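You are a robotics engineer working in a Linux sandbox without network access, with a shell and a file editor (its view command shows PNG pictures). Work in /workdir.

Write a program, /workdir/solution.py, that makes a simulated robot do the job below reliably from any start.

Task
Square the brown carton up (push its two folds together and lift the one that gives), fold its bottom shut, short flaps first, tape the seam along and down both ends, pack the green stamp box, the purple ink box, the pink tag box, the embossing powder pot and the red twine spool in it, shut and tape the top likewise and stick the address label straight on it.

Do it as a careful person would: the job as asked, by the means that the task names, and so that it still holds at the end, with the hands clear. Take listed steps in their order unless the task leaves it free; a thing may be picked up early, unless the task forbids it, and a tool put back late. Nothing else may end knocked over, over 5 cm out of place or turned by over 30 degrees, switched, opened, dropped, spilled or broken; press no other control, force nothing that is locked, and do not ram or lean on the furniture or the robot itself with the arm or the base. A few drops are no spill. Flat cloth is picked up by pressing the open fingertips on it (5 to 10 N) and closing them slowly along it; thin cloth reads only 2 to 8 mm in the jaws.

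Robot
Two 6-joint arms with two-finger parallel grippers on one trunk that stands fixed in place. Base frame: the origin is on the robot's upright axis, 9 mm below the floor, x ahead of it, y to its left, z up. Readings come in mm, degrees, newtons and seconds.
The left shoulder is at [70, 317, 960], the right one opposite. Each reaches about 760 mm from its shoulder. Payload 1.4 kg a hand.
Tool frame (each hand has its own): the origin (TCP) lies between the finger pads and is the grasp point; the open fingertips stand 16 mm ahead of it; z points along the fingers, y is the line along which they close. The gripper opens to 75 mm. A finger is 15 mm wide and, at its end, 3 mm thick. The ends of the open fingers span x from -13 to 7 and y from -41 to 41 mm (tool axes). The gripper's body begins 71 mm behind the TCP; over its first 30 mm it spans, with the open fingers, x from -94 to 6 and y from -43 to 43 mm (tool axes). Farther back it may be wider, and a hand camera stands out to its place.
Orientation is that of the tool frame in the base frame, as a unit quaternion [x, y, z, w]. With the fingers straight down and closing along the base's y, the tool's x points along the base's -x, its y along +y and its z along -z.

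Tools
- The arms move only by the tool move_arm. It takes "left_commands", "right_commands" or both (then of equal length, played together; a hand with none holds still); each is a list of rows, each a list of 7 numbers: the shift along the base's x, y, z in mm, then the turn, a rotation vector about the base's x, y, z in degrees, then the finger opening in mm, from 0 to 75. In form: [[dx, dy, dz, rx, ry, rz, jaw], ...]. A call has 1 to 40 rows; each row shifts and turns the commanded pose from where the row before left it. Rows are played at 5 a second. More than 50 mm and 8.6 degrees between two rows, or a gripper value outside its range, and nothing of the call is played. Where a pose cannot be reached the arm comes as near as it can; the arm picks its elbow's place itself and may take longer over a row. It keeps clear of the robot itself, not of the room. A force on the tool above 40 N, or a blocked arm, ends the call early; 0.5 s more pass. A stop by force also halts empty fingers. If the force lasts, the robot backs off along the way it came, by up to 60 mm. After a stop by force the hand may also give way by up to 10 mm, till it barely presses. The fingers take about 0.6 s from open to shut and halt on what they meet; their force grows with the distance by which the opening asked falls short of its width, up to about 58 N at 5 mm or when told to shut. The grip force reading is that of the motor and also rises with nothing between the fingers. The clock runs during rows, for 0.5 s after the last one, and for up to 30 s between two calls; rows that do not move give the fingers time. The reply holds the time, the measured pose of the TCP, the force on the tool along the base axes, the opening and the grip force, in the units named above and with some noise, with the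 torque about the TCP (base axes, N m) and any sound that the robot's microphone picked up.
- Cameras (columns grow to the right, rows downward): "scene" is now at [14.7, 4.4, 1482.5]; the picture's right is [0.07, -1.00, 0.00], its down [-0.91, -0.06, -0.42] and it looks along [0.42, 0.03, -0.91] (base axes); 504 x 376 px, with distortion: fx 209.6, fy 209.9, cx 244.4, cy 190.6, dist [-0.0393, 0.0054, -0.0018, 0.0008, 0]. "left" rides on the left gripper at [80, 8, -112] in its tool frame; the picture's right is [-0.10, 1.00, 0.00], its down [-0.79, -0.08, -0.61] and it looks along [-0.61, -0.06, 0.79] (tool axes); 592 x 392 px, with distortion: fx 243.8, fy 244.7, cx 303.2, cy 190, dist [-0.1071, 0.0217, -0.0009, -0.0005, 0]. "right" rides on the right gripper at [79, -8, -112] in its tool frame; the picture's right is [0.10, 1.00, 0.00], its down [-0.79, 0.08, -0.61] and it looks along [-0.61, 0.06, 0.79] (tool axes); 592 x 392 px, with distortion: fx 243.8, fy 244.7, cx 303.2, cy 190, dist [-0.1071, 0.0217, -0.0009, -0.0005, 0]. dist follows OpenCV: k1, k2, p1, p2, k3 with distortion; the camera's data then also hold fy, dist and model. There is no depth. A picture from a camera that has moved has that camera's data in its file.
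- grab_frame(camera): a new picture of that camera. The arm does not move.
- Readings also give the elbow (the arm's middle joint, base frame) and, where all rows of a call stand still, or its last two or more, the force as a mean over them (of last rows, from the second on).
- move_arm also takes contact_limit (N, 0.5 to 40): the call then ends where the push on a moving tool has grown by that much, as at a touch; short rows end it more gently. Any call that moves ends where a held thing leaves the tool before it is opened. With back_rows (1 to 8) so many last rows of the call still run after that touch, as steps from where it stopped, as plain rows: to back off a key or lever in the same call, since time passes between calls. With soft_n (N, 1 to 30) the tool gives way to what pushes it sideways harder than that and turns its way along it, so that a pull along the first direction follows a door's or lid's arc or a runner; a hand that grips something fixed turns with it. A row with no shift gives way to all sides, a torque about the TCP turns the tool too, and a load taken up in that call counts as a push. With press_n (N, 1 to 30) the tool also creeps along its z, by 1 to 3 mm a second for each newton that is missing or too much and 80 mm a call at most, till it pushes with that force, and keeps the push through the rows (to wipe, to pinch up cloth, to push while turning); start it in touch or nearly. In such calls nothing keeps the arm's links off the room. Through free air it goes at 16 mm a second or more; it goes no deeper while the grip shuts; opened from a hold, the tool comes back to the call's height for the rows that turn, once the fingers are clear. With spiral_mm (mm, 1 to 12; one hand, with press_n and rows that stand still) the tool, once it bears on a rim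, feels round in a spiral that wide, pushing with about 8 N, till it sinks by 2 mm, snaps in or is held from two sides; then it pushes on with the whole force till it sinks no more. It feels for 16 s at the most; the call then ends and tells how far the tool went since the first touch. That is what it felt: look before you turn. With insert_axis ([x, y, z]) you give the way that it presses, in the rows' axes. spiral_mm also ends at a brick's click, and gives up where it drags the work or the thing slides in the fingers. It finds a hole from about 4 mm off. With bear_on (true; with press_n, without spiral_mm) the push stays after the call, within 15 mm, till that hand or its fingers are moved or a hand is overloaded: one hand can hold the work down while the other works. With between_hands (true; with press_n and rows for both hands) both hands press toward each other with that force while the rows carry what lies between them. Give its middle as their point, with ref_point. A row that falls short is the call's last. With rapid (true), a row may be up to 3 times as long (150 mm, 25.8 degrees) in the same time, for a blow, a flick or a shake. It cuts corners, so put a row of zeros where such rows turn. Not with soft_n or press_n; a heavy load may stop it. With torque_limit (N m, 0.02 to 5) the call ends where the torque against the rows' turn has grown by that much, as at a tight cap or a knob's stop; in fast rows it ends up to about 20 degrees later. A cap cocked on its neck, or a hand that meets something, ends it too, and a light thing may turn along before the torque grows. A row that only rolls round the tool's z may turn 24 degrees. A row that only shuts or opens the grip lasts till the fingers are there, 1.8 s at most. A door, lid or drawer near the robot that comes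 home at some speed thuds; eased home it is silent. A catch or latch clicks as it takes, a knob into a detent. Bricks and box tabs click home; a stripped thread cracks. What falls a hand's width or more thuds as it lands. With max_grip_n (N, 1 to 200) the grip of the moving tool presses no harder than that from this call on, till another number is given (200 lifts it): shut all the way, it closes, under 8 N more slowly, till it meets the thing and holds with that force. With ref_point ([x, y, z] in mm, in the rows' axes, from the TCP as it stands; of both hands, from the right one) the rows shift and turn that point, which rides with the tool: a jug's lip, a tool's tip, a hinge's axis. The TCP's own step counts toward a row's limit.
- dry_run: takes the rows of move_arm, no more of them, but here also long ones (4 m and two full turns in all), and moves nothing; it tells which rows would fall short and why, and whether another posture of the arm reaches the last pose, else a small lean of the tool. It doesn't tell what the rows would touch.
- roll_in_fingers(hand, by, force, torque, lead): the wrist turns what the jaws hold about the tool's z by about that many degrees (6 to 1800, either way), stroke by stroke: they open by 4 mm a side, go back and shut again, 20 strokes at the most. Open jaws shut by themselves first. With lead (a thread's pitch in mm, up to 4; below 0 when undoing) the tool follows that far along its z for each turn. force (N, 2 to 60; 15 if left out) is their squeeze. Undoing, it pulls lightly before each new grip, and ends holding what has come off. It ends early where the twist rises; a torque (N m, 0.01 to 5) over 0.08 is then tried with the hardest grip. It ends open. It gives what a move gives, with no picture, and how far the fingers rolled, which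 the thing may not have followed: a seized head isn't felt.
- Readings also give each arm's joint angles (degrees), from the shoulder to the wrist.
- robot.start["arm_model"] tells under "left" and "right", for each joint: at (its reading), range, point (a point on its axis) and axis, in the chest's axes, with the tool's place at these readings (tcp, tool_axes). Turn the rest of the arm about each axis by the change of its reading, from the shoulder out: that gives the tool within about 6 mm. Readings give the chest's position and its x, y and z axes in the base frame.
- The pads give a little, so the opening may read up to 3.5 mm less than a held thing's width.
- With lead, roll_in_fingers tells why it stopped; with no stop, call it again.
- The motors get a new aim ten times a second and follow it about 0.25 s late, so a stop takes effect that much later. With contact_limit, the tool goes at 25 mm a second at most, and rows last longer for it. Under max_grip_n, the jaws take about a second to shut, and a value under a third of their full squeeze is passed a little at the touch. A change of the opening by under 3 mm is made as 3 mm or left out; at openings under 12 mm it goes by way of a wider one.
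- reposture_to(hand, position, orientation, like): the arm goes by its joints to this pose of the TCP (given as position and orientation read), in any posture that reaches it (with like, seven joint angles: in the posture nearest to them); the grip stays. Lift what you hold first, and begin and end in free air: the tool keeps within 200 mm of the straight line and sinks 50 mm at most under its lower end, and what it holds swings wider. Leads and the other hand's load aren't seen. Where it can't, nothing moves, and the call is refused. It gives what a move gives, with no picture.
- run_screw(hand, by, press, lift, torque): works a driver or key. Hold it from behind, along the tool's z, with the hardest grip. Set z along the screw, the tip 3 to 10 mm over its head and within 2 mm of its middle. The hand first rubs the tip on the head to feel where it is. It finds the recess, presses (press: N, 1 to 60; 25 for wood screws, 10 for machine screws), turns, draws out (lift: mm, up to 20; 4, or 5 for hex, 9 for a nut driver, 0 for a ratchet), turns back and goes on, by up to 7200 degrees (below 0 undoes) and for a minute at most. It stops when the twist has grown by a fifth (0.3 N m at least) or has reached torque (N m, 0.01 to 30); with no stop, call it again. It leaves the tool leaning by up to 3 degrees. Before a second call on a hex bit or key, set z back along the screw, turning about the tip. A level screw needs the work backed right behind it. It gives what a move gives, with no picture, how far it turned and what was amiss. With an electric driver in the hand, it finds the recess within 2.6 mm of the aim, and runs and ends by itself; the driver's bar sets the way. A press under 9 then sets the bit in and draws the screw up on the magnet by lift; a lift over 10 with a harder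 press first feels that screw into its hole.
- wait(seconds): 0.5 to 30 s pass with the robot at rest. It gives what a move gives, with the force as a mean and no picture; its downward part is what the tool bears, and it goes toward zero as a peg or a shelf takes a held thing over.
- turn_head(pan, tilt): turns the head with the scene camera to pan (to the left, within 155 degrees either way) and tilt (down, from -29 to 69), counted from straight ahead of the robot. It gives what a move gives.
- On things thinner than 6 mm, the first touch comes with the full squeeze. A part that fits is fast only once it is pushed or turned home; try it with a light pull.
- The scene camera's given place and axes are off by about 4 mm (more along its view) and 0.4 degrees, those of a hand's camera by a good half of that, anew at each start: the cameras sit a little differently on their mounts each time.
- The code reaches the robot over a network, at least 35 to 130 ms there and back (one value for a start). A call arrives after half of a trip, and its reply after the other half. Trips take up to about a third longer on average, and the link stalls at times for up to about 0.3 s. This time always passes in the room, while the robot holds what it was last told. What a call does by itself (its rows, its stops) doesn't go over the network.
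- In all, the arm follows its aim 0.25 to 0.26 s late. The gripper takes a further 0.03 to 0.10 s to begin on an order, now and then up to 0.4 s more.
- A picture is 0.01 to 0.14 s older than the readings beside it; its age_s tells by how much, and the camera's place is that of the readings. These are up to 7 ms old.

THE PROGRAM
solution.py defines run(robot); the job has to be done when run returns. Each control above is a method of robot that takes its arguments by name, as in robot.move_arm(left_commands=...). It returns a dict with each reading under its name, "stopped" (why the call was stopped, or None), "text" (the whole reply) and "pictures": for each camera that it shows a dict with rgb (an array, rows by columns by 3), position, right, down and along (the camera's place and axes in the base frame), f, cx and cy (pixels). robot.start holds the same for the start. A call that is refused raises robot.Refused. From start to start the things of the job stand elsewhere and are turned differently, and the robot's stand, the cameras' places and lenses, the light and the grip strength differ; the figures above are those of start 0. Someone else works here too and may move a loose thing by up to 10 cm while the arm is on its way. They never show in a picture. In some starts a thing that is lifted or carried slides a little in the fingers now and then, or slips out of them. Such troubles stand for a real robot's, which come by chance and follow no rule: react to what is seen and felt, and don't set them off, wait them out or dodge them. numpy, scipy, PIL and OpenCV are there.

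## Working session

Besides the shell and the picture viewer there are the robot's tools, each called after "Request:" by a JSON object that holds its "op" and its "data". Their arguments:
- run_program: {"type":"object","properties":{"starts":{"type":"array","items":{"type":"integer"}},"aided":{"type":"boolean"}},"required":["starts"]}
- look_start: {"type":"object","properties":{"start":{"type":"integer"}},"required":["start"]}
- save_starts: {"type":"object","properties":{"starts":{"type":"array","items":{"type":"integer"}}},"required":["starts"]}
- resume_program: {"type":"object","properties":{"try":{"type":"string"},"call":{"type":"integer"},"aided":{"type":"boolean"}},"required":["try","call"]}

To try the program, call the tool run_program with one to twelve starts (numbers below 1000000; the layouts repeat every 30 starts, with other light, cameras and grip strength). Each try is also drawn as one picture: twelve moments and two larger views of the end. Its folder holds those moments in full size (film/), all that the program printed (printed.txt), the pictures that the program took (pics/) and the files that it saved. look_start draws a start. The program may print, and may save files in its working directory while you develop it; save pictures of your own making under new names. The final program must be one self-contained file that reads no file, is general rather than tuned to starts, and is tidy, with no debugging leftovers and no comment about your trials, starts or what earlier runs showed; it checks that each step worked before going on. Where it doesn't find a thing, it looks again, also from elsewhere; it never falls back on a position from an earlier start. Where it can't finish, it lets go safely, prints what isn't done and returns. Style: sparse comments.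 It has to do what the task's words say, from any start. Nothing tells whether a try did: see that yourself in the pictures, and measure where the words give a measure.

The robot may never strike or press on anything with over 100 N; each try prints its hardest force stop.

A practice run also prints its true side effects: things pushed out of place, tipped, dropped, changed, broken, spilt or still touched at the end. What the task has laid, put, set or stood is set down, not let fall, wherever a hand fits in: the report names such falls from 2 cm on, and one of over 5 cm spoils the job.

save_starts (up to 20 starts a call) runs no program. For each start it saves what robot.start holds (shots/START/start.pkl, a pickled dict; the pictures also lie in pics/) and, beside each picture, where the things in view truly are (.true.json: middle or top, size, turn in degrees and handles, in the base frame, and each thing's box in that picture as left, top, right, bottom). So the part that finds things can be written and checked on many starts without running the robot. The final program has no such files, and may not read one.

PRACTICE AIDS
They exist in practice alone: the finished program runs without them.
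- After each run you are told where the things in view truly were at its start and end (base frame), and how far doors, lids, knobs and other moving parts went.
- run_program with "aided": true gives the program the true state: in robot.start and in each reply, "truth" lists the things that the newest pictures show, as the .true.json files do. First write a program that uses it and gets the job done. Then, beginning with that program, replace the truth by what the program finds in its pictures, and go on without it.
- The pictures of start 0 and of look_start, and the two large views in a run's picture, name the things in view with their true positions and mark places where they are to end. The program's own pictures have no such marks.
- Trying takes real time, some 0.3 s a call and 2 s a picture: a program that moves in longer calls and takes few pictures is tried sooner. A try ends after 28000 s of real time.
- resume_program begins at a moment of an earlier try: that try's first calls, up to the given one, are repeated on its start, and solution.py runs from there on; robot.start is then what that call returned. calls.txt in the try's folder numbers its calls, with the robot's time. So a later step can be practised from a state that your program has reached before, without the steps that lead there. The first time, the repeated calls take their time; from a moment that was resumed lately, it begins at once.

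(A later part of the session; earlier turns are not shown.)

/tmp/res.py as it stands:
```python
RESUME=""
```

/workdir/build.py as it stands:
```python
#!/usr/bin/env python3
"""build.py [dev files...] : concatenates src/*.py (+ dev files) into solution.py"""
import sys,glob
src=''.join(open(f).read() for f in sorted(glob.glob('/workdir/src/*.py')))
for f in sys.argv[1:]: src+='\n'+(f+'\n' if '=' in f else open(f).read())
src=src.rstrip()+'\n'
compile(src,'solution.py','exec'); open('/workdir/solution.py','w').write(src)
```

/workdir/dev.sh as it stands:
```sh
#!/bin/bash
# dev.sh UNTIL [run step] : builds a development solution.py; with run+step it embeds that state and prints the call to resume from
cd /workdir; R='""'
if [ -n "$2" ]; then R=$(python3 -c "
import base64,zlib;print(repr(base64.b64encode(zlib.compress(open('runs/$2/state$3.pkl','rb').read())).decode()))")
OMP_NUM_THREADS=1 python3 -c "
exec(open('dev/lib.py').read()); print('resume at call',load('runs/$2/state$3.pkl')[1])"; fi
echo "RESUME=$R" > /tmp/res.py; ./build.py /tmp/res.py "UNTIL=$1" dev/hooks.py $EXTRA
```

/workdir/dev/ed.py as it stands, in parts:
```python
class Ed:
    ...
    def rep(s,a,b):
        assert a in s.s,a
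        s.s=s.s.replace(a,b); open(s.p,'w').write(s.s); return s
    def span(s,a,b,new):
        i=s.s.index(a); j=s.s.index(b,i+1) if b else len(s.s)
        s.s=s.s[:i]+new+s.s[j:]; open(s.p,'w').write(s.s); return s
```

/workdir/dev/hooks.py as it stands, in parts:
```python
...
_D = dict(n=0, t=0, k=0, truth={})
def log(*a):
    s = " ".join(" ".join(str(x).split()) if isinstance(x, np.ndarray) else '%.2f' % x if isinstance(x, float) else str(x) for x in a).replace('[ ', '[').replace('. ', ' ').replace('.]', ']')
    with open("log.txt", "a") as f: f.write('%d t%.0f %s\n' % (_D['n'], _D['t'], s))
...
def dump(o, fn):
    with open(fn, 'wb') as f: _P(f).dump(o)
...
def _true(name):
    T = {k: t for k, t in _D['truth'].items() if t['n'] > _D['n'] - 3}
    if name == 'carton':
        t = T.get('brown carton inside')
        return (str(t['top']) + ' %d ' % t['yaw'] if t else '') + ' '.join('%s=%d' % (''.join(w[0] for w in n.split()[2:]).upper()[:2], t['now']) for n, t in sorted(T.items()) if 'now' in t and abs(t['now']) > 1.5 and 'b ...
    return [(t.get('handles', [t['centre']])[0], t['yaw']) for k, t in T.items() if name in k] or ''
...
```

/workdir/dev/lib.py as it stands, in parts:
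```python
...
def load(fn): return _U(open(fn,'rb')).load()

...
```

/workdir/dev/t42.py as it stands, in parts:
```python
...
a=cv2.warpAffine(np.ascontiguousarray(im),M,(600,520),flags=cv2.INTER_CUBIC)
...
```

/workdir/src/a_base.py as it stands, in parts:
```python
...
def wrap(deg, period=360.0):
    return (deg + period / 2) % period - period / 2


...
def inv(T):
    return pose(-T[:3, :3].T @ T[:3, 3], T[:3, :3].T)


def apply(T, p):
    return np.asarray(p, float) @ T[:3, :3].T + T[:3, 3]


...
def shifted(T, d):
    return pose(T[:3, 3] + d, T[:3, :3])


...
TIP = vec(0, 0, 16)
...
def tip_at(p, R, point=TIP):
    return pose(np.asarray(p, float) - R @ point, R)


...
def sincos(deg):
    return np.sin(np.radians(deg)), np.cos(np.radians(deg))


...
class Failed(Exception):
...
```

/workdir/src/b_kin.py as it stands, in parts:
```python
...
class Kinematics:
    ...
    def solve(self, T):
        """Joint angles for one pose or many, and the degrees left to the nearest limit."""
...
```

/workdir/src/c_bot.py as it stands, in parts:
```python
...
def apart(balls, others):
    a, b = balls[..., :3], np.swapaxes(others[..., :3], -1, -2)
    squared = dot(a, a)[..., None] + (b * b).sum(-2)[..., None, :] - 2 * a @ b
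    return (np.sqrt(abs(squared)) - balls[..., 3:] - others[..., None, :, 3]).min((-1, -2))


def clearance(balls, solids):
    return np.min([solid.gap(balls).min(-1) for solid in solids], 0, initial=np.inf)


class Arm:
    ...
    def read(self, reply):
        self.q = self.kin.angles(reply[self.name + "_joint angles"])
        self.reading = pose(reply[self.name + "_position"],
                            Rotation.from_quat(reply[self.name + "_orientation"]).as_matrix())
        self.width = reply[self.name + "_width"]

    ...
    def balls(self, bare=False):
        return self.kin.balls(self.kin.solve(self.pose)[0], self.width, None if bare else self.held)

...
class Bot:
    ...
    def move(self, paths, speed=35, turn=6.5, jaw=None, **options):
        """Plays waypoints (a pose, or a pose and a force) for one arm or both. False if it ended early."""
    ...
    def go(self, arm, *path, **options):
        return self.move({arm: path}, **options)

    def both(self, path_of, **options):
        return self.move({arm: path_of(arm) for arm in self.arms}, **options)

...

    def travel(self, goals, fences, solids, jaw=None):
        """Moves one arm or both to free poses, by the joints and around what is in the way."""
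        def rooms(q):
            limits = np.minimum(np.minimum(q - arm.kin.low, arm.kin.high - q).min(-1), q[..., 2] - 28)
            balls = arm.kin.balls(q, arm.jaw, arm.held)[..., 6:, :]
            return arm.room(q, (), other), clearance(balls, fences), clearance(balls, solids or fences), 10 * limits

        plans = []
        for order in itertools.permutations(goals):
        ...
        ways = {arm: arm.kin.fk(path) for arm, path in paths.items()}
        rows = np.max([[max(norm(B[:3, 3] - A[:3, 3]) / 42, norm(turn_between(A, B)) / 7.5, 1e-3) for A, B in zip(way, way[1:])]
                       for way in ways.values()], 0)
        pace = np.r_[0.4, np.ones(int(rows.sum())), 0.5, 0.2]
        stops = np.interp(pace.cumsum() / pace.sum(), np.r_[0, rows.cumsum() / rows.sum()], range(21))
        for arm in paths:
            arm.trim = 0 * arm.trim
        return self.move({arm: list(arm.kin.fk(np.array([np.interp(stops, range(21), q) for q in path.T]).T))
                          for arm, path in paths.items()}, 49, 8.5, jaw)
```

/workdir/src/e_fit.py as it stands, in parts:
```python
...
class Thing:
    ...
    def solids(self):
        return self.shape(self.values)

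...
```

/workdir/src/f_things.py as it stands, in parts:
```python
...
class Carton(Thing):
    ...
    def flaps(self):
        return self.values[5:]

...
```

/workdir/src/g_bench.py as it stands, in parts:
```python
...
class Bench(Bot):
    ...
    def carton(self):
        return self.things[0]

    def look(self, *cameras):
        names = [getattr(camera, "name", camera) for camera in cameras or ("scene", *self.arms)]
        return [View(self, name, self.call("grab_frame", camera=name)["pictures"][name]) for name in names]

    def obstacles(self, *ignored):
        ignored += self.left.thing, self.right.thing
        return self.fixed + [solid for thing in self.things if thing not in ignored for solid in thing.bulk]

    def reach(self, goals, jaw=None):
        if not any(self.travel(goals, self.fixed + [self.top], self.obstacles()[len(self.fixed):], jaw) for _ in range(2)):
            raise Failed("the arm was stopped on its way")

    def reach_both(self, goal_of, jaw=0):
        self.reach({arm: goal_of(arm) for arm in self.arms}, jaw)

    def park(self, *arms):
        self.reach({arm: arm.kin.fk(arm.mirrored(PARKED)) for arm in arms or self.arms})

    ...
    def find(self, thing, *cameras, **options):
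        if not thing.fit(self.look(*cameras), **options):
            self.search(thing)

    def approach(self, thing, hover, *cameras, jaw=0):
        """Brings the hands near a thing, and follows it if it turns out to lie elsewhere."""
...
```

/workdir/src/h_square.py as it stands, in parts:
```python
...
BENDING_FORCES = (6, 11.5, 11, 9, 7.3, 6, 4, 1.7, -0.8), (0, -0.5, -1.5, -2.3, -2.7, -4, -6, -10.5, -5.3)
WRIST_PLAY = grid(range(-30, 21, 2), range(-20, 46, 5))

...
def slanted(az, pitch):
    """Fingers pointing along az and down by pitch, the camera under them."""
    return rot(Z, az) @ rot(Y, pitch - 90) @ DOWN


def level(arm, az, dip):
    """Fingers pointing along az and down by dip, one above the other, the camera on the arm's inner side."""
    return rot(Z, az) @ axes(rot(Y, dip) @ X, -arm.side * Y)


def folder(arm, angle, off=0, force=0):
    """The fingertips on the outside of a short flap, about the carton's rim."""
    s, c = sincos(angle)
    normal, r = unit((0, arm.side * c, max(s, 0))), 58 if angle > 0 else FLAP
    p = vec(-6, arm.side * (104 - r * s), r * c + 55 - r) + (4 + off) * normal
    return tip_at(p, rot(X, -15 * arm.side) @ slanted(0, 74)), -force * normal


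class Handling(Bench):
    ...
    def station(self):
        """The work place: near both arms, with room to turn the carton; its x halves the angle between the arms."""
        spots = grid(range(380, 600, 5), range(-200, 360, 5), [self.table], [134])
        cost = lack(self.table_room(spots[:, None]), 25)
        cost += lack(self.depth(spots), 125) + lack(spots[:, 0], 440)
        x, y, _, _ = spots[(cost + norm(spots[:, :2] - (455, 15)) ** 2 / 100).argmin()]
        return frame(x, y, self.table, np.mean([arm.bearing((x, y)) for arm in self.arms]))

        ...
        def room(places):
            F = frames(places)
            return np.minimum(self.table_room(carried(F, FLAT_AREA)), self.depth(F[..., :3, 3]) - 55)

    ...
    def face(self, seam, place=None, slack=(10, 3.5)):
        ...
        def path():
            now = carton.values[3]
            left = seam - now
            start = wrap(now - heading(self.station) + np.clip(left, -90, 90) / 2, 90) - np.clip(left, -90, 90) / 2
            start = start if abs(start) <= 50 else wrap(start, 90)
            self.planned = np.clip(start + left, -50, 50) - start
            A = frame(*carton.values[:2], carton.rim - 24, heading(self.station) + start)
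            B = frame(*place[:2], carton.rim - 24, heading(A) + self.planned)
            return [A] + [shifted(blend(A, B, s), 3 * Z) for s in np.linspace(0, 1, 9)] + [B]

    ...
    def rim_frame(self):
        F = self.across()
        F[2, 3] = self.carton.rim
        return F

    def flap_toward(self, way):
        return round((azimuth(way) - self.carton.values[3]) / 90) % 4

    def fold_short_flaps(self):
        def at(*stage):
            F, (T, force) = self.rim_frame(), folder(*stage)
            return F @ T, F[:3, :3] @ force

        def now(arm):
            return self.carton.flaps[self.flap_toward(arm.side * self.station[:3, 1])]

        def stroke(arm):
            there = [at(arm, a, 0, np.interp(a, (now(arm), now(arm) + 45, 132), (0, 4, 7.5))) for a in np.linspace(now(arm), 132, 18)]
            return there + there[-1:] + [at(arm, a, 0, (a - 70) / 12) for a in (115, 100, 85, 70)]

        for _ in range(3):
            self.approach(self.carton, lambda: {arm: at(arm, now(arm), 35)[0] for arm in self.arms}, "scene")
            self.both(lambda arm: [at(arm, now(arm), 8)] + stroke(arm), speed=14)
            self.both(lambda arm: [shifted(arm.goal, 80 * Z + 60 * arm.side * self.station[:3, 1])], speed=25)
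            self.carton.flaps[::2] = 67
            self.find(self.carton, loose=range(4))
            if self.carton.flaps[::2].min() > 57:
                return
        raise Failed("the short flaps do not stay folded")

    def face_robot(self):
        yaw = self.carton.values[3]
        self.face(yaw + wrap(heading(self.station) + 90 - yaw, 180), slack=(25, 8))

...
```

```bash
cd /workdir && cat dev/ed.py dev/lib.py dev/lg.sh dev/fk.sh; cat src/b_kin.py | sed -n 1,124p
```

```text
class Ed:
    def __init__(s,p):
        import glob; s.p=glob.glob('/workdir/src/'+p+'*')[0] if '/' not in p else '/workdir/'+p; s.s=open(s.p).read()
    def rep(s,a,b):
        assert a in s.s,a
        s.s=s.s.replace(a,b); open(s.p,'w').write(s.s); return s
    def span(s,a,b,new):
        i=s.s.index(a); j=s.s.index(b,i+1) if b else len(s.s)
        s.s=s.s[:i]+new+s.s[j:]; open(s.p,'w').write(s.s); return s
import glob,pickle,json,sys,os,time
for _f in sorted(glob.glob('/workdir/src/*.py')): exec(compile(open(_f).read(),_f,'exec'))
np.set_printoptions(precision=1,suppress=True,linewidth=220)
def start_of(n): return pickle.load(open(f'/workdir/shots/{n%30}/start.pkl','rb'))
def truth_of(n): return {t['name']:t for c in ('scene','left','right') for t in json.load(open(f'/workdir/shots/{n%30}/pics/000_{c}.true.json'))['things']}
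class _R: pass
def load047(n,sel=None):
    start,data=pickle.load(open(f'/workdir/runs/047_start{n}/cal.pkl','rb'))
    r=_R(); r.start=dict(start,pictures=start_of(n)['pictures']); bot=Bot(r); views=[]; truth={}
    for i,d in enumerate(data):
        k=(i-3)//2
        for t in d['truth']: truth[t['name']]=t
        if sel is not None and 0<=k<20 and k not in sel: continue
        for a in bot.arms: a.__dict__.update(d['arms'][a.name])
        v=View(bot,d['cam'],d['pic']); v.k=k; v.truth={t['name']:t for t in d['truth']}; views.append(v)
    return bot,views,truth
S047=[1,3,7,8,12,16,22,25]
def cal047(n):
    bot,views,truth=load047(n); fn=f'/workdir/dev/cache/e{n}.pkl'
    if not os.path.exists(fn):
        global sightings
        _s=sightings; sightings=lambda v: pickle.load(open(f'/workdir/dev/cache/s{n}.pkl','rb'))
        pickle.dump(calibrate(bot,views),open(fn,'wb')); sightings=_s
    r=pickle.load(open(fn,'rb')); apply_errors(bot,views,r[0]); bot.marks=r[3]
    return bot,views,truth
def crop(v,p,r,size=300,im=None):
    c=v.project(vec(*p)); h=r*v.K[0,0]/norm(vec(*p)-v.eye)*1.15; s=size/2/h
    M=np.array([[s,0,size/2-s*c[0]],[0,s,size/2-s*c[1]]])
    return cv2.warpAffine(np.ascontiguousarray(v.rgb[...,::-1]) if im is None else im,M,(size,size),flags=cv2.INTER_CUBIC),M
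def mont(ims,cols,fn='/workdir/v/m.png'):
    ims=list(ims)+[0*ims[0]]*(-len(ims)%cols)
    cv2.imwrite(fn,np.vstack([np.hstack(ims[i:i+cols]) for i in range(0,len(ims),cols)]))
def overlay(v,solids,p,r,size=450):
    im,M=crop(v,p,r,size); o=Outline(v,solids,4)
    if len(o.points):
      for u,i,s in zip(v.project(o.points)@M[:,:2].T+M[:,2],o.inner,o.support()):
        cv2.circle(im,tuple((u*16).astype(int)),16,(255,255,0) if i else (0,255,0) if s>.3 else (0,0,255),-1,cv2.LINE_AA,4)
    return im
def oldview(f,bot=[]):
    if not bot: r=_R(); r.start=start_of(9); bot.append(Bot(r))
    b=bot[0]; p=pickle.load(open(f,'rb')); v=View(b,'scene',p); v.pose=p['C']; v.eye=v.pose[:3,3]
    v.balls=np.vstack([a.kin.balls(a.kin.solve(p['hands'][a.name])[0],20) for a in b.arms])
    v.truth={t['name'].replace('brown carton ',''):t for t in p['truth']}
    return v
def layout(n):
    T=truth_of(n)
    if n in S047: T=dict({t['name']:t for d in pickle.load(open(f'/workdir/runs/047_start{n}/cal.pkl','rb'))[1] for t in d['truth']},**T)
    zt=[t['foot_top_z'][0]-6*k.endswith(('box','pot','spool')) for k,t in T.items() if 'foot_top_z' in t and k!='address label'][0]; L={'table':zt}
    P={'':(0,0),' back bottom flap':(150,-88.5),' left bottom flap':(-30,-85),' back wall':(150,0),' left wall':(-30,0),' back top flap':(150,88.5),' left top flap':(-30,85),' front bottom flap':(0,-88.5),' right bottom flap':(180,-85)}
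    a,b=np.array([(complex(*p)-75,complex(*T['brown carton'+k]['centre'][:2])) for k,p in P.items() if 'brown carton'+k in T]).T
    r=((b-b.mean())*(a-a.mean()).conj()).sum(); r/=abs(r); c=b.mean()-r*a.mean(); L['flat']=vec(c.real,c.imag,zt,np.angle(r,deg=True))
    if 'red tape gun' in T: g=T['red tape gun']; L['gun']=vec(*g['handles'][0],g['yaw'])
    if 'order goods board' in T: t=T['order goods board']; L['tray']=vec(*t['centre'][:2],zt,t['yaw'])
    if 'address label' in T: t=T['address label']; L['label']=vec(*t['centre'],t['yaw']+90)
    for k,t in T.items():
        if k.endswith(('box','pot','spool')): L[k]=vec(*t['centre'][:2],t['foot_top_z'][0],t['yaw'])
    return L
class _U(pickle.Unpickler):
    def persistent_load(s, name): return globals().get(name)
def load(fn): return _U(open(fn,'rb')).load()

def survey_of(n):
    fs=sorted(glob.glob(f'/workdir/runs/*_start{n}/survey.pkl'))
    vs=load(fs[-1])
    for v in vs: v.arm=v.rgb.shape[1]!=504
    return vs
#!/usr/bin/env python3
"""lg.sh RUN STEP [starts] : compact logs from that step on (env TO=n stop, W width, G=regex keep, V=regex drop)"""
import sys,glob,re,os
R,S,*N=sys.argv[1:]; E=os.environ.get
for d in [d for n in N or ['*'] for d in sorted(glob.glob(f'/workdir/runs/{R}_*start{n}'))]:
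    print('==',d.split('start')[-1]); on=False; out=[]
    for l in open(d+'/log.txt'):
        m=re.search(r'STEP (\d+)',l)
        if m: on=int(S)<=int(m[1])<int(E('TO',99))
        if not on or l[0] in ' \n' or 'Traceback' in l or not re.search(E('G','.'),l) or re.search(E('V','^$'),l): continue
        l=re.sub(r' t\d+ +',' ',l.rstrip()); l=re.sub(r' d \[[^]]*\]|fit carton |np.float64','',l).replace(' ]',']').replace(', ',',')
        l=re.sub(r'-?\d+\.\d(?!\d)|-?\d\d+\.\d\d',lambda m:str(round(float(m[0]))),l)
        if ' crack ' in l: print('%s:%s/%s'%tuple(l.split()[2:5]),end=' ')
        else: print(l[:int(E('W',150))])
#!/bin/bash
cd /workdir; export OMP_NUM_THREADS=1; U=$1; shift; L=${@:-$(seq 0 29)}
echo $L | xargs -n 1 -P 2 python3 dev/fake.py $U 2>&1
# ---------------------------------------------------------------- arm geometry

HAND_BALLS = np.array([[-44, 0, -166, 33], [-44, 0, -128, 33], [10, 4, -122, 9], [32, 6, -122, 9], [54, 8, -122, 9],
                       [84, 0, -120, 22]] + [[x, y, -86, 25] for x in (-12, -42, -72) for y in (-20, 20)], float)
FINGER_BALLS = np.array([[0, -1, 11, 5], [-4, -3, -2, 10], [-2, 0, -24, 13], [-24, 0, -26, 13],
                         [-6, 11, -55, 18], [-38, 11, -55, 18], [-72, 11, -62, 18]], float)
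ARM_RADII = np.array([36] * 5 + [44, 44] + [30] * 6 + [38, 32, 32], float)


class Kinematics:
    """A base yaw, three parallel pitch joints, then a wrist yaw and a roll whose axes meet."""

    USED = [0, 1, 3, 4, 5, 6]

    def __init__(self, start, hand):
        model = start["arm_model"][hand]
        T = pose(start["chest position"], np.array(start["chest axes"]).T)
        p, d = [], []
        for i, level in zip(self.USED, (0, 0, 90, 0, 90, 0)):
            point = np.array(model["point"][i])
            p.append(apply(T, point))
            d.append(T[:3, :3] @ model["axis"][i])
            R = rot(model["axis"][i], level - model["at"][i])
            T = T @ pose(point - R @ point, R)
        self.signs = np.sign([d[0][2], 1, 1, 1, d[4][2], d[5][0]])
        self.low, self.high = np.sort([self.angles(end) for end in np.array(model["range"]).T], 0)
        self.high[2] -= 6
        self.base, self.stand = vec(p[0][0], p[0][1], p[1][2]), np.eye(3)
        self.shoulder, self.upper, self.fore = p[1][0] - p[0][0], p[2][2] - p[1][2], p[3] - p[2]
        self.wrist = p[4][0] - p[3][0]
        self.centre = axes(X, -Z).T @ (p[3] + self.wrist * X - apply(T, model["tcp"]))

    def angles(self, readings):
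        return self.signs * (np.array(readings)[self.USED] - (0, 0, 0, 0, 90, 0))

    def chain(self, q):
        """Tool pose, a point on each joint's axis, the axes, and the forearm's root; for one posture or many."""
        q = np.asarray(q, float)[..., None]
        s, c = sincos(q[..., 0, :])
        ahead, left, up = self.stand.T
        out, side = c * ahead + s * left, c * left - s * ahead

        def pitched(deg):
            s, c = sincos(deg)
            return s * out + c * up, s * up - c * out

        shoulder = self.base + self.shoulder * out
        elbow = shoulder + self.upper * pitched(q[..., 1, :])[0]
        along, top = pitched(q[..., 1:3, :].sum(-2))
        root = elbow + self.fore[2] * top
        knuckle = root + self.fore[0] * along
        along, top = pitched(q[..., 1:4, :].sum(-2))
        wrist = knuckle + self.wrist * along
        s, c = sincos(q[..., 4, :])
        z, across = c * along + s * side, c * side - s * along
        s, c = sincos(q[..., 5, :])
        T = np.zeros(z.shape[:-1] + (4, 4))
        T[..., :3, :3] = np.stack([s * across - c * top, c * across + s * top, z], -1)
        T[..., :3, 3] = wrist - T[..., :3, :3] @ self.centre
        T[..., 3, 3] = 1
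        points = np.stack([self.base + 0 * z, shoulder, elbow, knuckle, wrist, wrist], -2)
        return T, points, np.stack([0 * z + up, side, side, side, top, z], -2), root

    def fk(self, q):
        return self.chain(q)[0]

    def torque(self, q, point, force):
        """Newton metres at the joints that make a point of the tool push with this force."""
        T, points, dirs, _ = self.chain(q)
        return dot(np.cross(apply(T, point) - points, force), dirs) / 1000

    def weight(self, q):
        """Newton metres at the joints that carry the arm itself."""
        T, points, dirs, _ = self.chain(q)
        masses = ((points[2], 15, 2), (points[3], 9, 3), (points[4], 7, 4), (apply(T, (-36, 0, -88)), 8, 6))
        return sum(dot(np.cross(p - points, w * Z), dirs) * (np.arange(6) < n) for p, w, n in masses) / 1000

    def solve(self, T):
        """Joint angles for one pose or many, and the degrees left to the nearest limit."""
        T = inv(pose(self.base, self.stand)) @ T
        x, z = T[..., :3, 0], T[..., :3, 2]
        W = T[..., :3, 3] + T[..., :3, :3] @ self.centre
        yaw = np.arctan2(W[..., 1], W[..., 0])
        out = np.stack([np.cos(yaw), np.sin(yaw), 0 * yaw], -1)
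        pitch = np.arctan2(-z[..., 2], dot(z, out))
        aside = np.arcsin(np.clip(dot(z, np.cross(Z, out)), -1, 1))
        under = -np.sin(pitch)[..., None] * out - np.cos(pitch)[..., None] * Z
        roll = np.arctan2(dot(np.cross(under, x), z), dot(under, x))
        r = dot(W, out) - self.shoulder - self.wrist * np.cos(pitch)
        h = W[..., 2] + self.wrist * np.sin(pitch)
        a, b, span = self.upper, norm(self.fore), np.hypot(r, h)
        bend = np.arccos(np.clip((span ** 2 - a * a - b * b) / (2 * a * b), -1, 1))
        shoulder = np.arctan2(r, h) - np.arctan2(b * np.sin(bend), a + b * np.cos(bend))
        elbow = bend + math.atan2(self.fore[2], self.fore[0])
        q = np.degrees(np.stack([yaw, shoulder, elbow, pitch - shoulder - elbow + np.pi / 2, aside, roll], -1))
        return q, np.minimum(np.minimum(q - self.low, self.high - q).min(-1), (a + b - span) / 1.5)

    def nearest(self, goal, point=TIP, margin=5):
        """The reachable pose most like the goal that has a point of the tool in the same place."""
        q, left = self.solve(goal)
        if left >= margin - 0.01:
            return goal
        low, high = self.low + margin, self.high - margin
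        low[2] = 34
        place = apply(goal, point)

        def miss(q):
            T = self.fk(q)
            return np.r_[apply(T, point) - place, 4 * (T - goal)[:3, :3].ravel()]

        return self.fk(least_squares(miss, np.clip(q, low + 0.1, high - 0.1), bounds=(low, high), ftol=1e-5).x)

    def balls(self, q, jaw, held=None):
        """Balls (centre and radius) that cover the arm, the hand and what it holds."""
        T, p, dirs, root = self.chain(q)
        arm = [p[..., 1, :] + s * (p[..., 2, :] - p[..., 1, :]) for s in np.linspace(0, 1, 6)]
        arm += [root + s * (p[..., 3, :] - root) for s in np.linspace(0, 1, 8)]
        arm += [p[..., 4, :] + d * dirs[..., 4, :] for d in (45, 74)]
        finger = FINGER_BALLS + (0, jaw / 2, 0, 0)
        hand = np.vstack([HAND_BALLS, finger, finger * (1, -1, 1, 1)] + ([] if held is None else [held]))
        arm = np.stack(arm, -2)
        return np.concatenate([np.concatenate([arm, 0 * arm[..., :1] + ARM_RADII[:, None]], -1), carried(T, hand)], -2)
```

```bash
cd /workdir && cat > dev/t50.py <<'E'
exec(open('dev/lib.py').read())
jobs=[load(f)[0] for f in sorted(glob.glob('runs/06[023]_*/state7.pkl'))]
print(len(jobs))
for far in (1,-1):
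  for azl,azr in ((-60,60),(-75,75),(-90,90),(-45,45),(-45,90),(-90,45)):
    for pitch in (50,60,70):
      out=[]
      for j in jobs:
        F=j.rim_frame(); qs={}
        for x in (55,95):
          for arm,az in zip(j.arms,(azl,azr)):
            qs[arm]=arm.kin.solve(F@tip_at((far*arm.side*x,0,56),slanted(az,pitch)))
          l,r=j.arms
          sol=j.carton.solids[0:3:2]+j.fixed
          out.append([qs[l][1],qs[r][1],l.room(qs[l][0],sol,jaw=0),r.room(qs[r][0],sol,jaw=0),apart(l.kin.balls(qs[l][0],0),r.kin.balls(qs[r][0],0))]+[clearance(a.kin.balls(qs[a][0],0),j.carton.solids[1:4:2]) if x==55 else 99 for a in j.arms])
      print(far,azl,azr,pitch,np.min(out,0))
E
OMP_NUM_THREADS=1 python3 dev/t50.py
```

```text
17
1 -60 60 50 [-34.5  47.   38.9  54.4  -3.1   9.    0.8]
1 -60 60 60 [-48.7  21.6  56.   76.4 -50.5   7.5   2.3]
1 -60 60 70 [-62.9  -6.7  72.1  80.  -45.4   5.9   2.9]
1 -75 75 50 [-58.   44.9  23.2  36.  -17.1   6.7   2.6]
1 -75 75 60 [-63.9  24.9  44.   61.3 -46.7   5.9   3.3]
1 -75 75 70 [-70.4  -5.1  63.7  82.4 -49.1   5.1   3.5]
1 -90 90 50 [-82.1  45.6  12.1  31.3 -34.5   4.4   4.7]
1 -90 90 60 [-79.7  23.9  35.9  58.2 -40.4   4.4   4.6]
1 -90 90 70 [-78.3  -5.6  58.8  84.  -48.5   4.3   3.8]
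1 -45 45 50 [-14.4  38.9  56.7  49.  -27.9  11.3  -0.5]
1 -45 45 60 [-35.6  14.3  73.5  72.2 -46.2   9.1   1.6]
1 -45 45 70 [-56.7 -10.3  85.4  77.5 -40.    6.9   2.1]
1 -45 90 50 [-14.4  45.6  56.7  31.3   9.1  11.3   4.7]
1 -45 90 60 [-35.6  23.9  73.5  58.2 -43.3   9.1   4.6]
1 -45 90 70 [-56.7  -5.6  85.4  84.  -42.8   6.9   3.8]
1 -90 45 50 [-82.1  38.9  12.1  49.  -42.2   4.4  -0.5]
1 -90 45 60 [-79.7  14.3  35.9  72.2 -55.6   4.4   1.6]
1 -90 45 70 [-78.3 -10.3  58.8  77.5 -55.4   4.3   2.1]
-1 -60 60 50 [36.1 25.3 64.8 36.4 24.   0.8  9. ]
-1 -60 60 60 [28.  -4.6 83.8 63.7  6.7  2.3  7.5]
-1 -60 60 70 [ 19.3 -34.7 104.8  66.7 -16.7   3.8   7. ]
-1 -75 75 50 [17.2 24.2 41.1 31.9 24.1  2.6  6.7]
-1 -75 75 60 [14.9 -5.4 66.9 59.2 16.4  3.3  5.9]
-1 -75 75 70 [ 11.4 -35.   92.6  66.5 -17.8   4.1   6. ]
-1 -90 90 50 [-5.3 16.8 36.5 31.3 23.   4.7  4.4]
-1 -90 90 60 [ -0.4 -10.3  63.7  56.9  13.9   4.6   4.4]
-1 -90 90 70 [  2.4 -37.5  90.3  66.1 -19.3   4.6   6.2]
-1 -45 45 50 [34.9 20.2 92.8 49.9 14.4 -0.5 11.3]
-1 -45 45 60 [ 38.6  -8.1 109.6  70.7  -2.9   1.6   9.1]
-1 -45 45 70 [ 25.8 -36.4 116.2  68.3 -16.4   3.8   9.1]
-1 -45 90 50 [34.9 16.8 92.8 31.3 39.1 -0.5  4.4]
-1 -45 90 60 [ 38.6 -10.3 109.6  56.9  18.    1.6   4.4]
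-1 -45 90 70 [ 25.8 -37.5 116.2  66.1  -8.8   3.8   6.2]
-1 -90 45 50 [-5.3 20.2 36.5 49.9  9.1  4.7 11.3]
-1 -90 45 60 [ -0.4  -8.1  63.7  70.7 -19.2   4.6   9.1]
-1 -90 45 70 [  2.4 -36.4  90.3  68.3 -34.8   4.6   9.1]
```

```bash
cd /workdir && cat > /tmp/e.py <<'E'
exec(open('/workdir/dev/ed.py').read())
Ed('h_').rep("start = start if abs(start) <= 50 else wrap(start, 90)","start = start if abs(start) <= 57 else wrap(start, 90)").rep("np.clip(start + left, -50, 50) - start","np.clip(start + left, -52, 52) - start")
Ed('h_').span("    def fold_short_flaps(self):","    def face_robot",'''    def spread_long_flaps(self):
        """Bends them outward a little; one that leans inward bars the short flaps' way."""
        def at(arm, out, up=0, force=0):
            F = self.rim_frame()
            return F @ tip_at((-arm.side * out, 0, 54 + up), slanted(7 - 75 * arm.side, 50)), -force * arm.side * F[:3, 0]

        self.approach(self.carton, lambda: {arm: at(arm, 54, 50)[0] for arm in self.arms}, "scene")
        self.both(lambda arm: [at(arm, 54), at(arm, 66), at(arm, 84, 0, 5.5), at(arm, 84, 0, 5.5)], speed=12)
        log("  spread", *[apply(inv(self.rim_frame()), arm.tip) for arm in self.arms]); self.look("scene"); log(_true("carton"))
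        self.both(lambda arm: [at(arm, 66), at(arm, 66, 70)], speed=12)
        self.carton.flaps[1::2] = -3
        self.park()
        self.find(self.carton, loose=range(4))
        self.face_robot()

    def fold_short_flaps(self):
        def at(*stage):
            F, (T, force) = self.rim_frame(), folder(*stage)
            return F @ T, F[:3, :3] @ force

        def now(arm):
            return self.carton.flaps[self.flap_toward(arm.side * self.station[:3, 1])]

        def stroke(arm, first, last):
            return [at(arm, a, 0, np.interp(a, (now(arm), now(arm) + 45, 132), (0, 4, 7.5)))
                    for a in np.maximum(np.linspace(first, last, 10), now(arm))]

        barred = self.carton.flaps[1::2].max() > 2.5
        for _ in range(4):
            if barred:
                self.spread_long_flaps()
            self.approach(self.carton, lambda: {arm: at(arm, now(arm), 35)[0] for arm in self.arms}, "scene")
            self.both(lambda arm: [at(arm, now(arm), 8)] + stroke(arm, now(arm), 42), speed=14)
            log("  short", *[apply(inv(self.rim_frame()), arm.tip) for arm in self.arms], self.span())
            barred = self.span() > 185
            if not barred:
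                self.both(lambda arm: stroke(arm, 51, 132) + [at(arm, a, 0, (a - 70) / 12) for a in (132, 115, 100, 85, 70)], speed=14)
            self.both(lambda arm: [arm.pose, shifted(arm.pose, 80 * Z + 60 * arm.side * self.station[:3, 1])], speed=25)
            self.carton.flaps[::2] = 0 if barred else 67
            self.find(self.carton, loose=range(4))
            if self.carton.flaps[::2].min() > 57:
                return
        raise Failed("the short flaps do not stay folded")

''')
Ed('h_').rep("[at(arm, a, 0, (a - 70) / 12) for a in (132, 115, 100, 85, 70)]","[at(arm, a, 0, f) for a, f in FOLDING_BACK]").rep("WRIST_PLAY =","FOLDING_BACK = (132, 7.5), (115, 3.8), (100, 2.5), (85, 1.2), (70, 0)\nWRIST_PLAY =")
Ed('g_').span("    def reach(self, goals","    def reach_both",'''    def reach(self, goals, jaw=None):
        if not self.travel(goals, self.fixed + [self.top], self.obstacles()[len(self.fixed):], jaw):
            self.move({arm: [shifted(arm.goal, 40 * Z)] for arm in goals}, 10)
            if not self.travel(goals, self.fixed + [self.top], self.obstacles()[len(self.fixed):], jaw, 0.4):
                raise Failed("the arm was stopped on its way")

''')
Ed('c_').rep("def travel(self, goals, fences, solids, jaw=None):","def travel(self, goals, fences, solids, jaw=None, haste=1):").rep("for arm, path in paths.items()}, 49, 8.5, jaw)","for arm, path in paths.items()}, 49 * haste, 8.5 * haste, jaw)")
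E
python3 /tmp/e.py; ./dev.sh 7 063_start29 7; grep -h "stopped\|would meet\|as far" runs/06[0-3]_*/log.txt | cut -c1-200
```

```text
resume at call 406
561 t1131   !! {'stopped': 'stopped in row 1 (right hand): the force on the tool passed its limit at 49 N (the readings are from after the stop); the commanded pose is now the measured one', 'stopped 
556 t1050   !! {'stopped': 'stopped in row 7 (right hand): the held thing left the tool; the commanded pose is now the measured one', 'stopped in row 7 (right hand)': 'the held thing left the tool; th
688 t1299   !! {'stopped': 'stopped in row 13 (right hand): the arm was blocked (forearm on something outside); the commanded pose is now the measured one', 'the right forearm leant on something, up t
689 t1302   !! {'stopped': 'stopped in row 5 (right hand): the arm was blocked (forearm on something outside); the commanded pose is now the measured one', 'the right forearm leant on something, up to
689 t1302   TROUBLE the arm was stopped on its way
690 t1304   !! {'stopped': 'stopped in row 5 (right hand): the arm was blocked (forearm on something outside); the commanded pose is now the measured one', 'the right forearm leant on something, up to
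691 t1307   !! {'stopped': 'stopped in row 5 (right hand): the arm was blocked (forearm on something outside); the commanded pose is now the measured one', 'the right forearm leant on something, up to
691 t1307   TROUBLE the arm was stopped on its way
692 t1309   !! {'stopped': 'stopped in row 3 (right hand): the arm was blocked; the commanded pose is now the measured one', 'the right forearm leant on something, up to 21 N': '', 'hardest press of b
693 t1311   !! {'stopped': 'stopped in row 5 (right hand): the arm was blocked (forearm on something outside); the commanded pose is now the measured one', 'the right forearm leant on something, up to
693 t1311   TROUBLE the arm was stopped on its way
694 t1314   !! {'stopped': 'stopped in row 5 (right hand): the arm was blocked (forearm on something outside); the commanded pose is now the measured one', 'the right forearm leant on something, up to
695 t1316   !! {'stopped': 'stopped in row 5 (right hand): the arm was blocked (forearm on something outside); the commanded pose is now the measured one', 'the right forearm leant on something, up to
695 t1316   TROUBLE the arm was stopped on its way
    raise Failed("the arm was stopped on its way")
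<run_path>.Failed: the arm was stopped on its way
581 t1111   !! {'stopped': 'stopped in row 13 (right hand): the arm was blocked; the commanded pose is now the measured one', 'the right forearm leant on something, up to 18 N': '', 'stopped in row 13
585 t1116   !! {'stopped': 'stopped in row 4 (right hand): the arm was blocked (forearm on something outside); the commanded pose is now the measured one', 'the right forearm leant on something, up to
588 t1119   !! {'stopped': 'stopped in row 6 (right hand): the arm was blocked; the commanded pose is now the measured one', 'the right forearm leant on something, up to 20 N': '', 'hardest press of b
590 t1121   !! {'stopped': 'stopped in row 6 (right hand): the arm was blocked; the commanded pose is now the measured one', 'the right forearm leant on something, up to 23 N': '', 'hardest press of b
168 t316   !! {'stopped': 'stopped in row 15 (right hand): the held thing left the tool; the commanded pose is now the measured one', 'stopped in row 15 (right hand)': 'the held thing left the tool; t
386 t720   !! {'stopped': 'stopped in row 6 (left hand): the held thing left the tool; the commanded pose is now the measured one', 'stopped in row 6 (left hand)': 'the held thing left the tool; the c
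197 t341   !! {'stopped': 'stopped in row 8 (right hand): the held thing left the tool; the commanded pose is now the measured one', 'stopped in row 8 (right hand)': 'the held thing left the tool; the
304 t592   !! {'stopped': 'stopped in row 6 (left hand): the held thing left the tool; the commanded pose is now the measured one', 'stopped in row 6 (left hand)': 'the held thing left the tool; the c
557 t1075   !! {'stopped': 'stopped in row 8 (right hand): the held thing left the tool; the commanded pose is now the measured one', 'stopped in row 8 (right hand)': 'the held thing left the tool; th
409 t787   !! {'stopped': 'stopped in row 21 (left hand): the force on the tool passed its limit at 60 N (the readings are from after the stop); the commanded pose is now the measured one', 'stopped i
416 t798   !! {'stopped': 'stopped in row 21 (left hand): the force on the tool passed its limit at 59 N (the readings are from after the stop); the commanded pose is now the measured one', 'stopped i
423 t809   !! {'stopped': 'stopped in row 20 (right hand): the force on the tool passed its limit at 85 N (the readings are from after the stop); the commanded pose is now the measured one', 'stopped 
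370 t691   !! {'stopped': 'stopped in row 6 (left hand): the held thing left the tool; the commanded pose is now the measured one', 'stopped in row 6 (left hand)': 'the held thing left the tool; the c
579 t1094   !! {'stopped': 'stopped in row 15 (right hand): the held thing left the tool; the commanded pose is now the measured one', 'stopped in row 15 (right hand)': 'the held thing left the tool; 
```

```bash
cd /workdir && grep "held thing left" runs/*/log.txt | cut -c1-110; grep -l "held thing left" runs/*/calls.txt runs/*/printed.txt 2>/dev/null
```

```text
runs/031_start9/log.txt:   EXTRA {'stopped in row 9 (right hand)': 'the held thing left the tool; the commande
runs/031_start9/log.txt:146 t199 r [335 -294 907] err [-5.2 0.7 15.3] [0.7 2.8 -0.1] F [1 -0 1] push [25.5 -2.
runs/032_start9/log.txt:   EXTRA {'heard': 'thud', 'stopped in row 6 (right hand)': 'the held thing left the t
runs/032_start9/log.txt:150 t204 r [427 -309 1022] err [-9.2 3.6 23.3] [2.6 5.3 0.1] F [-1 1 0] push [74.3 -10
runs/044_start9/log.txt:   EXTRA {'stopped in row 3 (left hand)': 'the held thing left the tool; the commanded
runs/044_start9/log.txt:406 t598 l [496 379 827] err [-0.5 0.5 -170.7] [-0 0.4 0.2] F [-2 -2 -1] push [-50.4 1
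runs/044_start9/log.txt:   EXTRA {'stopped in row 3 (left hand)': 'the held thing left the tool; the commanded
runs/044_start9/log.txt:421 t621 l [466 285 832] err [-3.1 -0.5 -168.3] [-0.3 0.5 0 ] F [-1 0 -0] push [-53.7 
runs/062_start27/log.txt:556 t1050   !! {'stopped': 'stopped in row 7 (right hand): the held thing left the to
runs/062_start33/log.txt:168 t316   !! {'stopped': 'stopped in row 15 (right hand): the held thing left the to
runs/062_start35/log.txt:386 t720   !! {'stopped': 'stopped in row 6 (left hand): the held thing left the tool
runs/062_start61/log.txt:197 t341   !! {'stopped': 'stopped in row 8 (right hand): the held thing left the too
runs/063_start27/log.txt:304 t592   !! {'stopped': 'stopped in row 6 (left hand): the held thing left the tool
runs/063_start27/log.txt:557 t1075   !! {'stopped': 'stopped in row 8 (right hand): the held thing left the to
runs/063_start33/log.txt:370 t691   !! {'stopped': 'stopped in row 6 (left hand): the held thing left the tool
runs/063_start33/log.txt:579 t1094   !! {'stopped': 'stopped in row 15 (right hand): the held thing left the t
```

Request:
{"op": "resume_program", "data": {"try": "063_start29", "call": 406, "aided": true}}

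```text
start 29: the program ran to its end; ended at 1046 s after 136 calls; force stops 0; side effects: none; picture: runs/064_start29/film.png
truly, at the start (base frame, mm): brown carton middle [390.0, 239.0, 741.0], turned -60.0 degrees; green stamp box middle [318.0, 425.0, 760.0], turned -174.0 degrees; brown carton inside top [351.0, 216.0, 818.0], turned -60.0 degrees; purple ink box middle [309.0, 513.0, 758.0], turned -174.0 degrees; pink tag box middle [300.0, 602.0, 756.0], turned -174.0 degrees; embossing powder pot middle [232.0, 459.0, 764.0], turned -174.0 degrees; red twine spool middle [223.0, 553.0, 765.0], turned -174.0 degrees; address label middle [513.0, -282.0, 814.0], turned -62.0 degrees; brown carton back bottom flap middle [389.0, 65.0, 750.0], turned to 0.0 degrees (shut 90.0, open 0.0); brown carton front bottom flap middle [313.0, 194.0, 741.0], turned to 0.0 degrees (shut 90.0, open 0.0); brown carton left bottom flap middle [301.0, 222.0, 748.0], turned to 0.0 degrees (shut 90.0, open 0.0); brown carton back wall middle [465.0, 110.0, 750.0], turned to 178.0 degrees (shut 90.0, open 0.0); order goods board middle [273.0, 513.0, 744.0], turned -174.0 degrees; brown carton left wall middle [374.0, 265.0, 748.0], turned to 2.0 degrees (shut 90.0, open 0.0); brown carton left top flap middle [448.0, 308.0, 748.0], turned to 0.0 degrees (shut 90.0, open 0.0); red tape gun middle [476.0, -116.0, 768.0], turned 16.0 degrees
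truly, at the end (base frame, mm): brown carton middle [409.0, 106.0, 792.0], turned 108.0 degrees; green stamp box middle [469.0, 119.0, 760.0], turned -76.0 degrees; purple ink box middle [512.0, 179.0, 759.0], turned 106.0 degrees; pink tag box middle [534.0, 100.0, 757.0], turned -74.0 degrees; embossing powder pot middle [487.0, 54.0, 766.0], turned -76.0 degrees; brown carton front top flap middle [408.0, 105.0, 881.0], turned to -1.5 degrees (shut 90.0, open 0.0); brown carton left top flap middle [504.0, 61.0, 852.0], turned to 69.5 degrees (shut 90.0, open 0.0); brown carton right top flap middle [461.0, 197.0, 853.0], turned to 68.2 degrees (shut 90.0, open 0.0); brown carton left wall middle [515.0, 27.0, 792.0], turned to 89.8 degrees (shut 90.0, open 0.0); brown carton right wall middle [450.0, 231.0, 792.0], turned to 89.8 degrees (shut 90.0, open 0.0); brown carton back top flap middle [556.0, 152.0, 881.0], turned to -0.1 degrees (shut 90.0, open 0.0); brown carton left bottom flap middle [503.0, 63.0, 745.0], turned to 89.7 degrees (shut 90.0, open 0.0); red tape gun middle [478.0, -116.0, 768.0], turned 17.0 degrees; brown carton front bottom flap middle [445.0, 117.0, 741.0], turned to 90.0 degrees (shut 90.0, open 0.0); brown carton back wall middle [555.0, 152.0, 792.0], turned to 90.2 degrees (shut 90.0, open 0.0); brown carton back bottom flap middle [519.0, 141.0, 741.0], turned to 90.0 degrees (shut 90.0, open 0.0)
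truly, parts that move: brown carton back bottom flap turns from 90 (shut) to 0 (open) degrees: 0 at the start, -1.5 to 90.7 on the way, 90 at the end; brown carton front bottom flap turns from 90 (shut) to 0 (open) degrees: 0 at the start, -1.2 to 90.3 on the way, 90 at the end; brown carton left bottom flap turns from 90 (shut) to 0 (open) degrees: 0 at the start, 0 to 99.3 on the way, 89.7 at the end; brown carton back wall turns from 90 (shut) to 0 (open) degrees: 178 at the start, 45 to 178 on the way, 90.2 at the end; brown carton left wall turns from 90 (shut) to 0 (open) degrees: 2 at the start, 2 to 135 on the way, 89.8 at the end; brown carton left top flap turns from 90 (shut) to 0 (open) degrees: 0 at the start, -93.9 to 98 on the way, 69.5 at the end; brown carton front top flap turns from 90 (shut) to 0 (open) degrees: 0 at the start, -20.1 to 7.5 on the way, -1.5 at the end; brown carton back top flap turns from 90 (shut) to 0 (open) degrees: 0 at the start, -12.6 to 16.8 on the way, -0.1 at the end
FAILED 7 542 Failed('the long flaps do not stay folded')
```

```bash
cd /workdir && W=190 dev/lg.sh 064 7 | head -50
```

```text
== 29
406 STEP 7 fold its top shut
408 ok 0.69 [415 91 735 63 -1 -49 -2 -44 4] [425,89,747] 62 BT=3 LT=-46 RT=-47
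409 short [-5 108 48] [-8 -106 41] 213
413 ok 0.65 [415 93 736 63 0 -15 0 -15 3] [425,90,747] 63 BT=3 LT=-14 RT=-14
415 ok 0.62 [414 94 736 62 -0 -15 -1 -14 3] [425,90,747] 63 BT=3 FB=90 LT=-14 RT=-14
416 spread [-90 -2 52] [84 1 56]
417 [421,94,747] 65 BT=-12 FB=90 FT=-20 LT=-14 RT=-14
422 ok 0.76 [412 98 733 66 0 -14 -6 -14 -4] [421,94,747] 65 FT=-6 LT=-14 RT=-14
424 ok 0.70 [410 98 736 65 1 -13 -6 -14 -3] [421,94,747] 65 FT=-6 LT=-14 RT=-14
427 clamp [-1 111 -2] [-3 -108 1]
429 ok 0.74 [439 112 736 99 1 -13 -6 -12 -2] [450,108,747] 99 FB=90 FT=-6 LT=-14 RT=-14
431 ok 0.73 [439 112 736 100 0 -13 -6 -12 -2] [450,108,747] 99 FT=-6 LT=-14 RT=-14
432 short [-6 65 40] [-8 -64 40] 129
437 ok 0.74 [440 111 733 100 0 66 -4 67 -4] [450,108,747] 99 FT=-6 LT=69 RT=68
441 ok 0.79 [440 111 732 100 0 68 -5 68 -3] [450,108,747] 99 FT=-6 LT=69 RT=68
445 holder [-30 1 -12]
447 long [3 -108 1]
452 ok 0.75 [440 112 733 100 0 67 -5 67 -2] [450,109,747] 100 BB=90 FT=-6 LT=69 RT=68
454 long [-19 -98 75]
458 ok 0.81 [472 126 733 104 0 68 0 68 -2] BB=90 FB=90 LT=69 RT=68
460 ok 0.77 [469 126 735 103 0 68 0 68 -2] BB=90 FB=90 LT=69 RT=68
463 clamp [0 111 0] [-2 -109 3]
465 ok 0.75 [440 111 735 100 0 68 0 69 -2] BB=90 FB=90 LT=69 RT=68
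469 ok 0.79 [442 111 733 101 0 68 0 69 -2] BB=90 FB=90 LT=69 RT=68
473 holder [-31 1 -10]
475 long [1 -108 1]
480 ok 0.76 [442 111 734 102 0 67 -0 67 -2] BB=90 LT=69 RT=68
482 long [-21 -98 76]
486 ok 0.78 [470 131 733 108 0 68 0 69 -2] BB=90 FB=90 LT=69 RT=68
488 ok 0.75 [468 131 735 108 -0 68 -0 69 -1] BB=90 FB=90 LT=69 RT=68
491 clamp [0 111 -1] [-1 -109 2]
493 ok 0.75 [440 110 735 100 0 68 -0 69 -2] BB=90 FB=90 LT=69 RT=68
497 ok 0.79 [442 110 732 100 0 68 0 70 -2] BB=90 FB=90 LT=69 RT=68
501 holder [-29 1 -8]
503 long [3 -107 1]
508 ok 0.76 [441 111 733 101 0 67 0 67 -2] BB=90 LT=69 RT=68
510 long [-21 -98 76]
514 ok 0.79 [472 130 733 107 0 68 0 68 -2] BB=90 FB=90 LT=69 RT=68
516 ok 0.75 [470 131 735 107 0 68 0 68 -2] BB=90 FB=90 LT=69 RT=68
519 clamp [-2 111 -1] [0 -109 3]
521 ok 0.75 [440 111 735 100 0 68 0 69 -2] BB=90 FB=90 LT=69 RT=68
525 ok 0.78 [442 111 732 101 0 68 0 70 -2] BB=90 FB=90 LT=69 RT=68
529 holder [-30 2 -9]
531 long [2 -108 1]
536 ok 0.75 [442 111 733 101 0 66 0 68 -2] BB=90 LT=69 RT=68
538 long [-20 -98 76]
542 ok 0.78 [472 132 733 108 0 68 0 68 -2] BB=90 FB=90 LT=69 RT=68
<run_path>.Failed: the long flaps do not stay folded
```

```bash
cd /workdir && cat > dev/x1.py <<'E'
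def _flf(self, far):
    def at(angle, up=0, force=0):
        s, c = sincos(angle)
        r = np.interp(angle, (50, 90), (76, 70))
        p = (76 - r * s, -105, r * c + 9 + up) if far else (r * s - 88, -105, r * c + 11 + up)
        return F @ tip_at(p, level(right, 70, 12), right.point), -force * Z
    right, F = self.right, self.rim_frame()
    i = self.flap_toward(F[:3, 0] * (1 if far else -1))
    now, right.point = self.carton.flaps[i], TIP - (22 if far else 30) * Z
    self.reach({right: at(now, 30)[0]}, 0)
    dump((self, _D['n'], 7), 'state70.pkl')
    self.go(right, at(now, 8), at(now), at(now, 0, 7), speed=10)
    for a in np.linspace(now, 50, 8):
        self.go(right, at(a, 0, np.interp(a, (0, 15, 40, 70), (7, 10, 10, 6))), speed=10)
        v = self.look("scene", right)
        log(' L', a, apply(inv(F), right.tip), apply(inv(F), apply(right.goal, right.point)), _true('carton'))
    raise SystemError
Handling.fold_long_flap = _flf
E
EXTRA=dev/x1.py ./dev.sh 7 063_start29 7; grep -h " long " runs/063*/log.txt | tr '\n' ' '
```

```text
resume at call 406
114 t196   long [3.8 -104.1 7.4] 121 t213   long [-16.6 -105.3 9.7] 448 t850   long [2.9 -105.2 5.9] 455 t867   long [-11.6 -105.9 7.7] 114 t195   long [2.7 -105 7.7] 121 t212   long [-17.1 -106.1 9.5] 409 t788   long [2.3 -107.5 5 ] 416 t805   long [-12.4 -107.5 7.9] 114 t196   long [5.1 -107 3.3] 121 t213   long [-18.2 -101 75.4] 135 t235   long [1.7 -105.2 5.7] 142 t252   long [-17.9 -103.9 8.7] 144 t248   long [2.4 -104.6 6.9] 151 t265   long [-16.7 -105.5 8.4] 488 t940   long [2.4 -103.7 3.9] 495 t957   long [-13.9 -105 7.8] 114 t192   long [3.4 -104.8 7 ] 121 t209   long [-15.8 -104.5 9.1] 466 t866   long [2.5 -105.5 4.7] 473 t883   long [-13.9 -106.3 8.1] 124 t210   long [3.6 -105.4 6.8] 131 t227   long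 [-15.9 -106 8.9] 419 t791   long [4.2 -103.8 4.6] 426 t808   long [-10.7 -105 7.2] 125 t216   long [1.7 -104.1 7.1] 132 t233   long [-16.7 -105.8 9 ] 456 t866   long [3 -106.6 4.6] 463 t883   long [-13.7 -107.2 9.4] 144 t245   long [3 -105 7.6] 151 t262   long [-18 -104.3 10.1] 439 t847   long [1.2 -106.3 5.4] 446 t864   long [-16.2 -105.4 8.1] 
```

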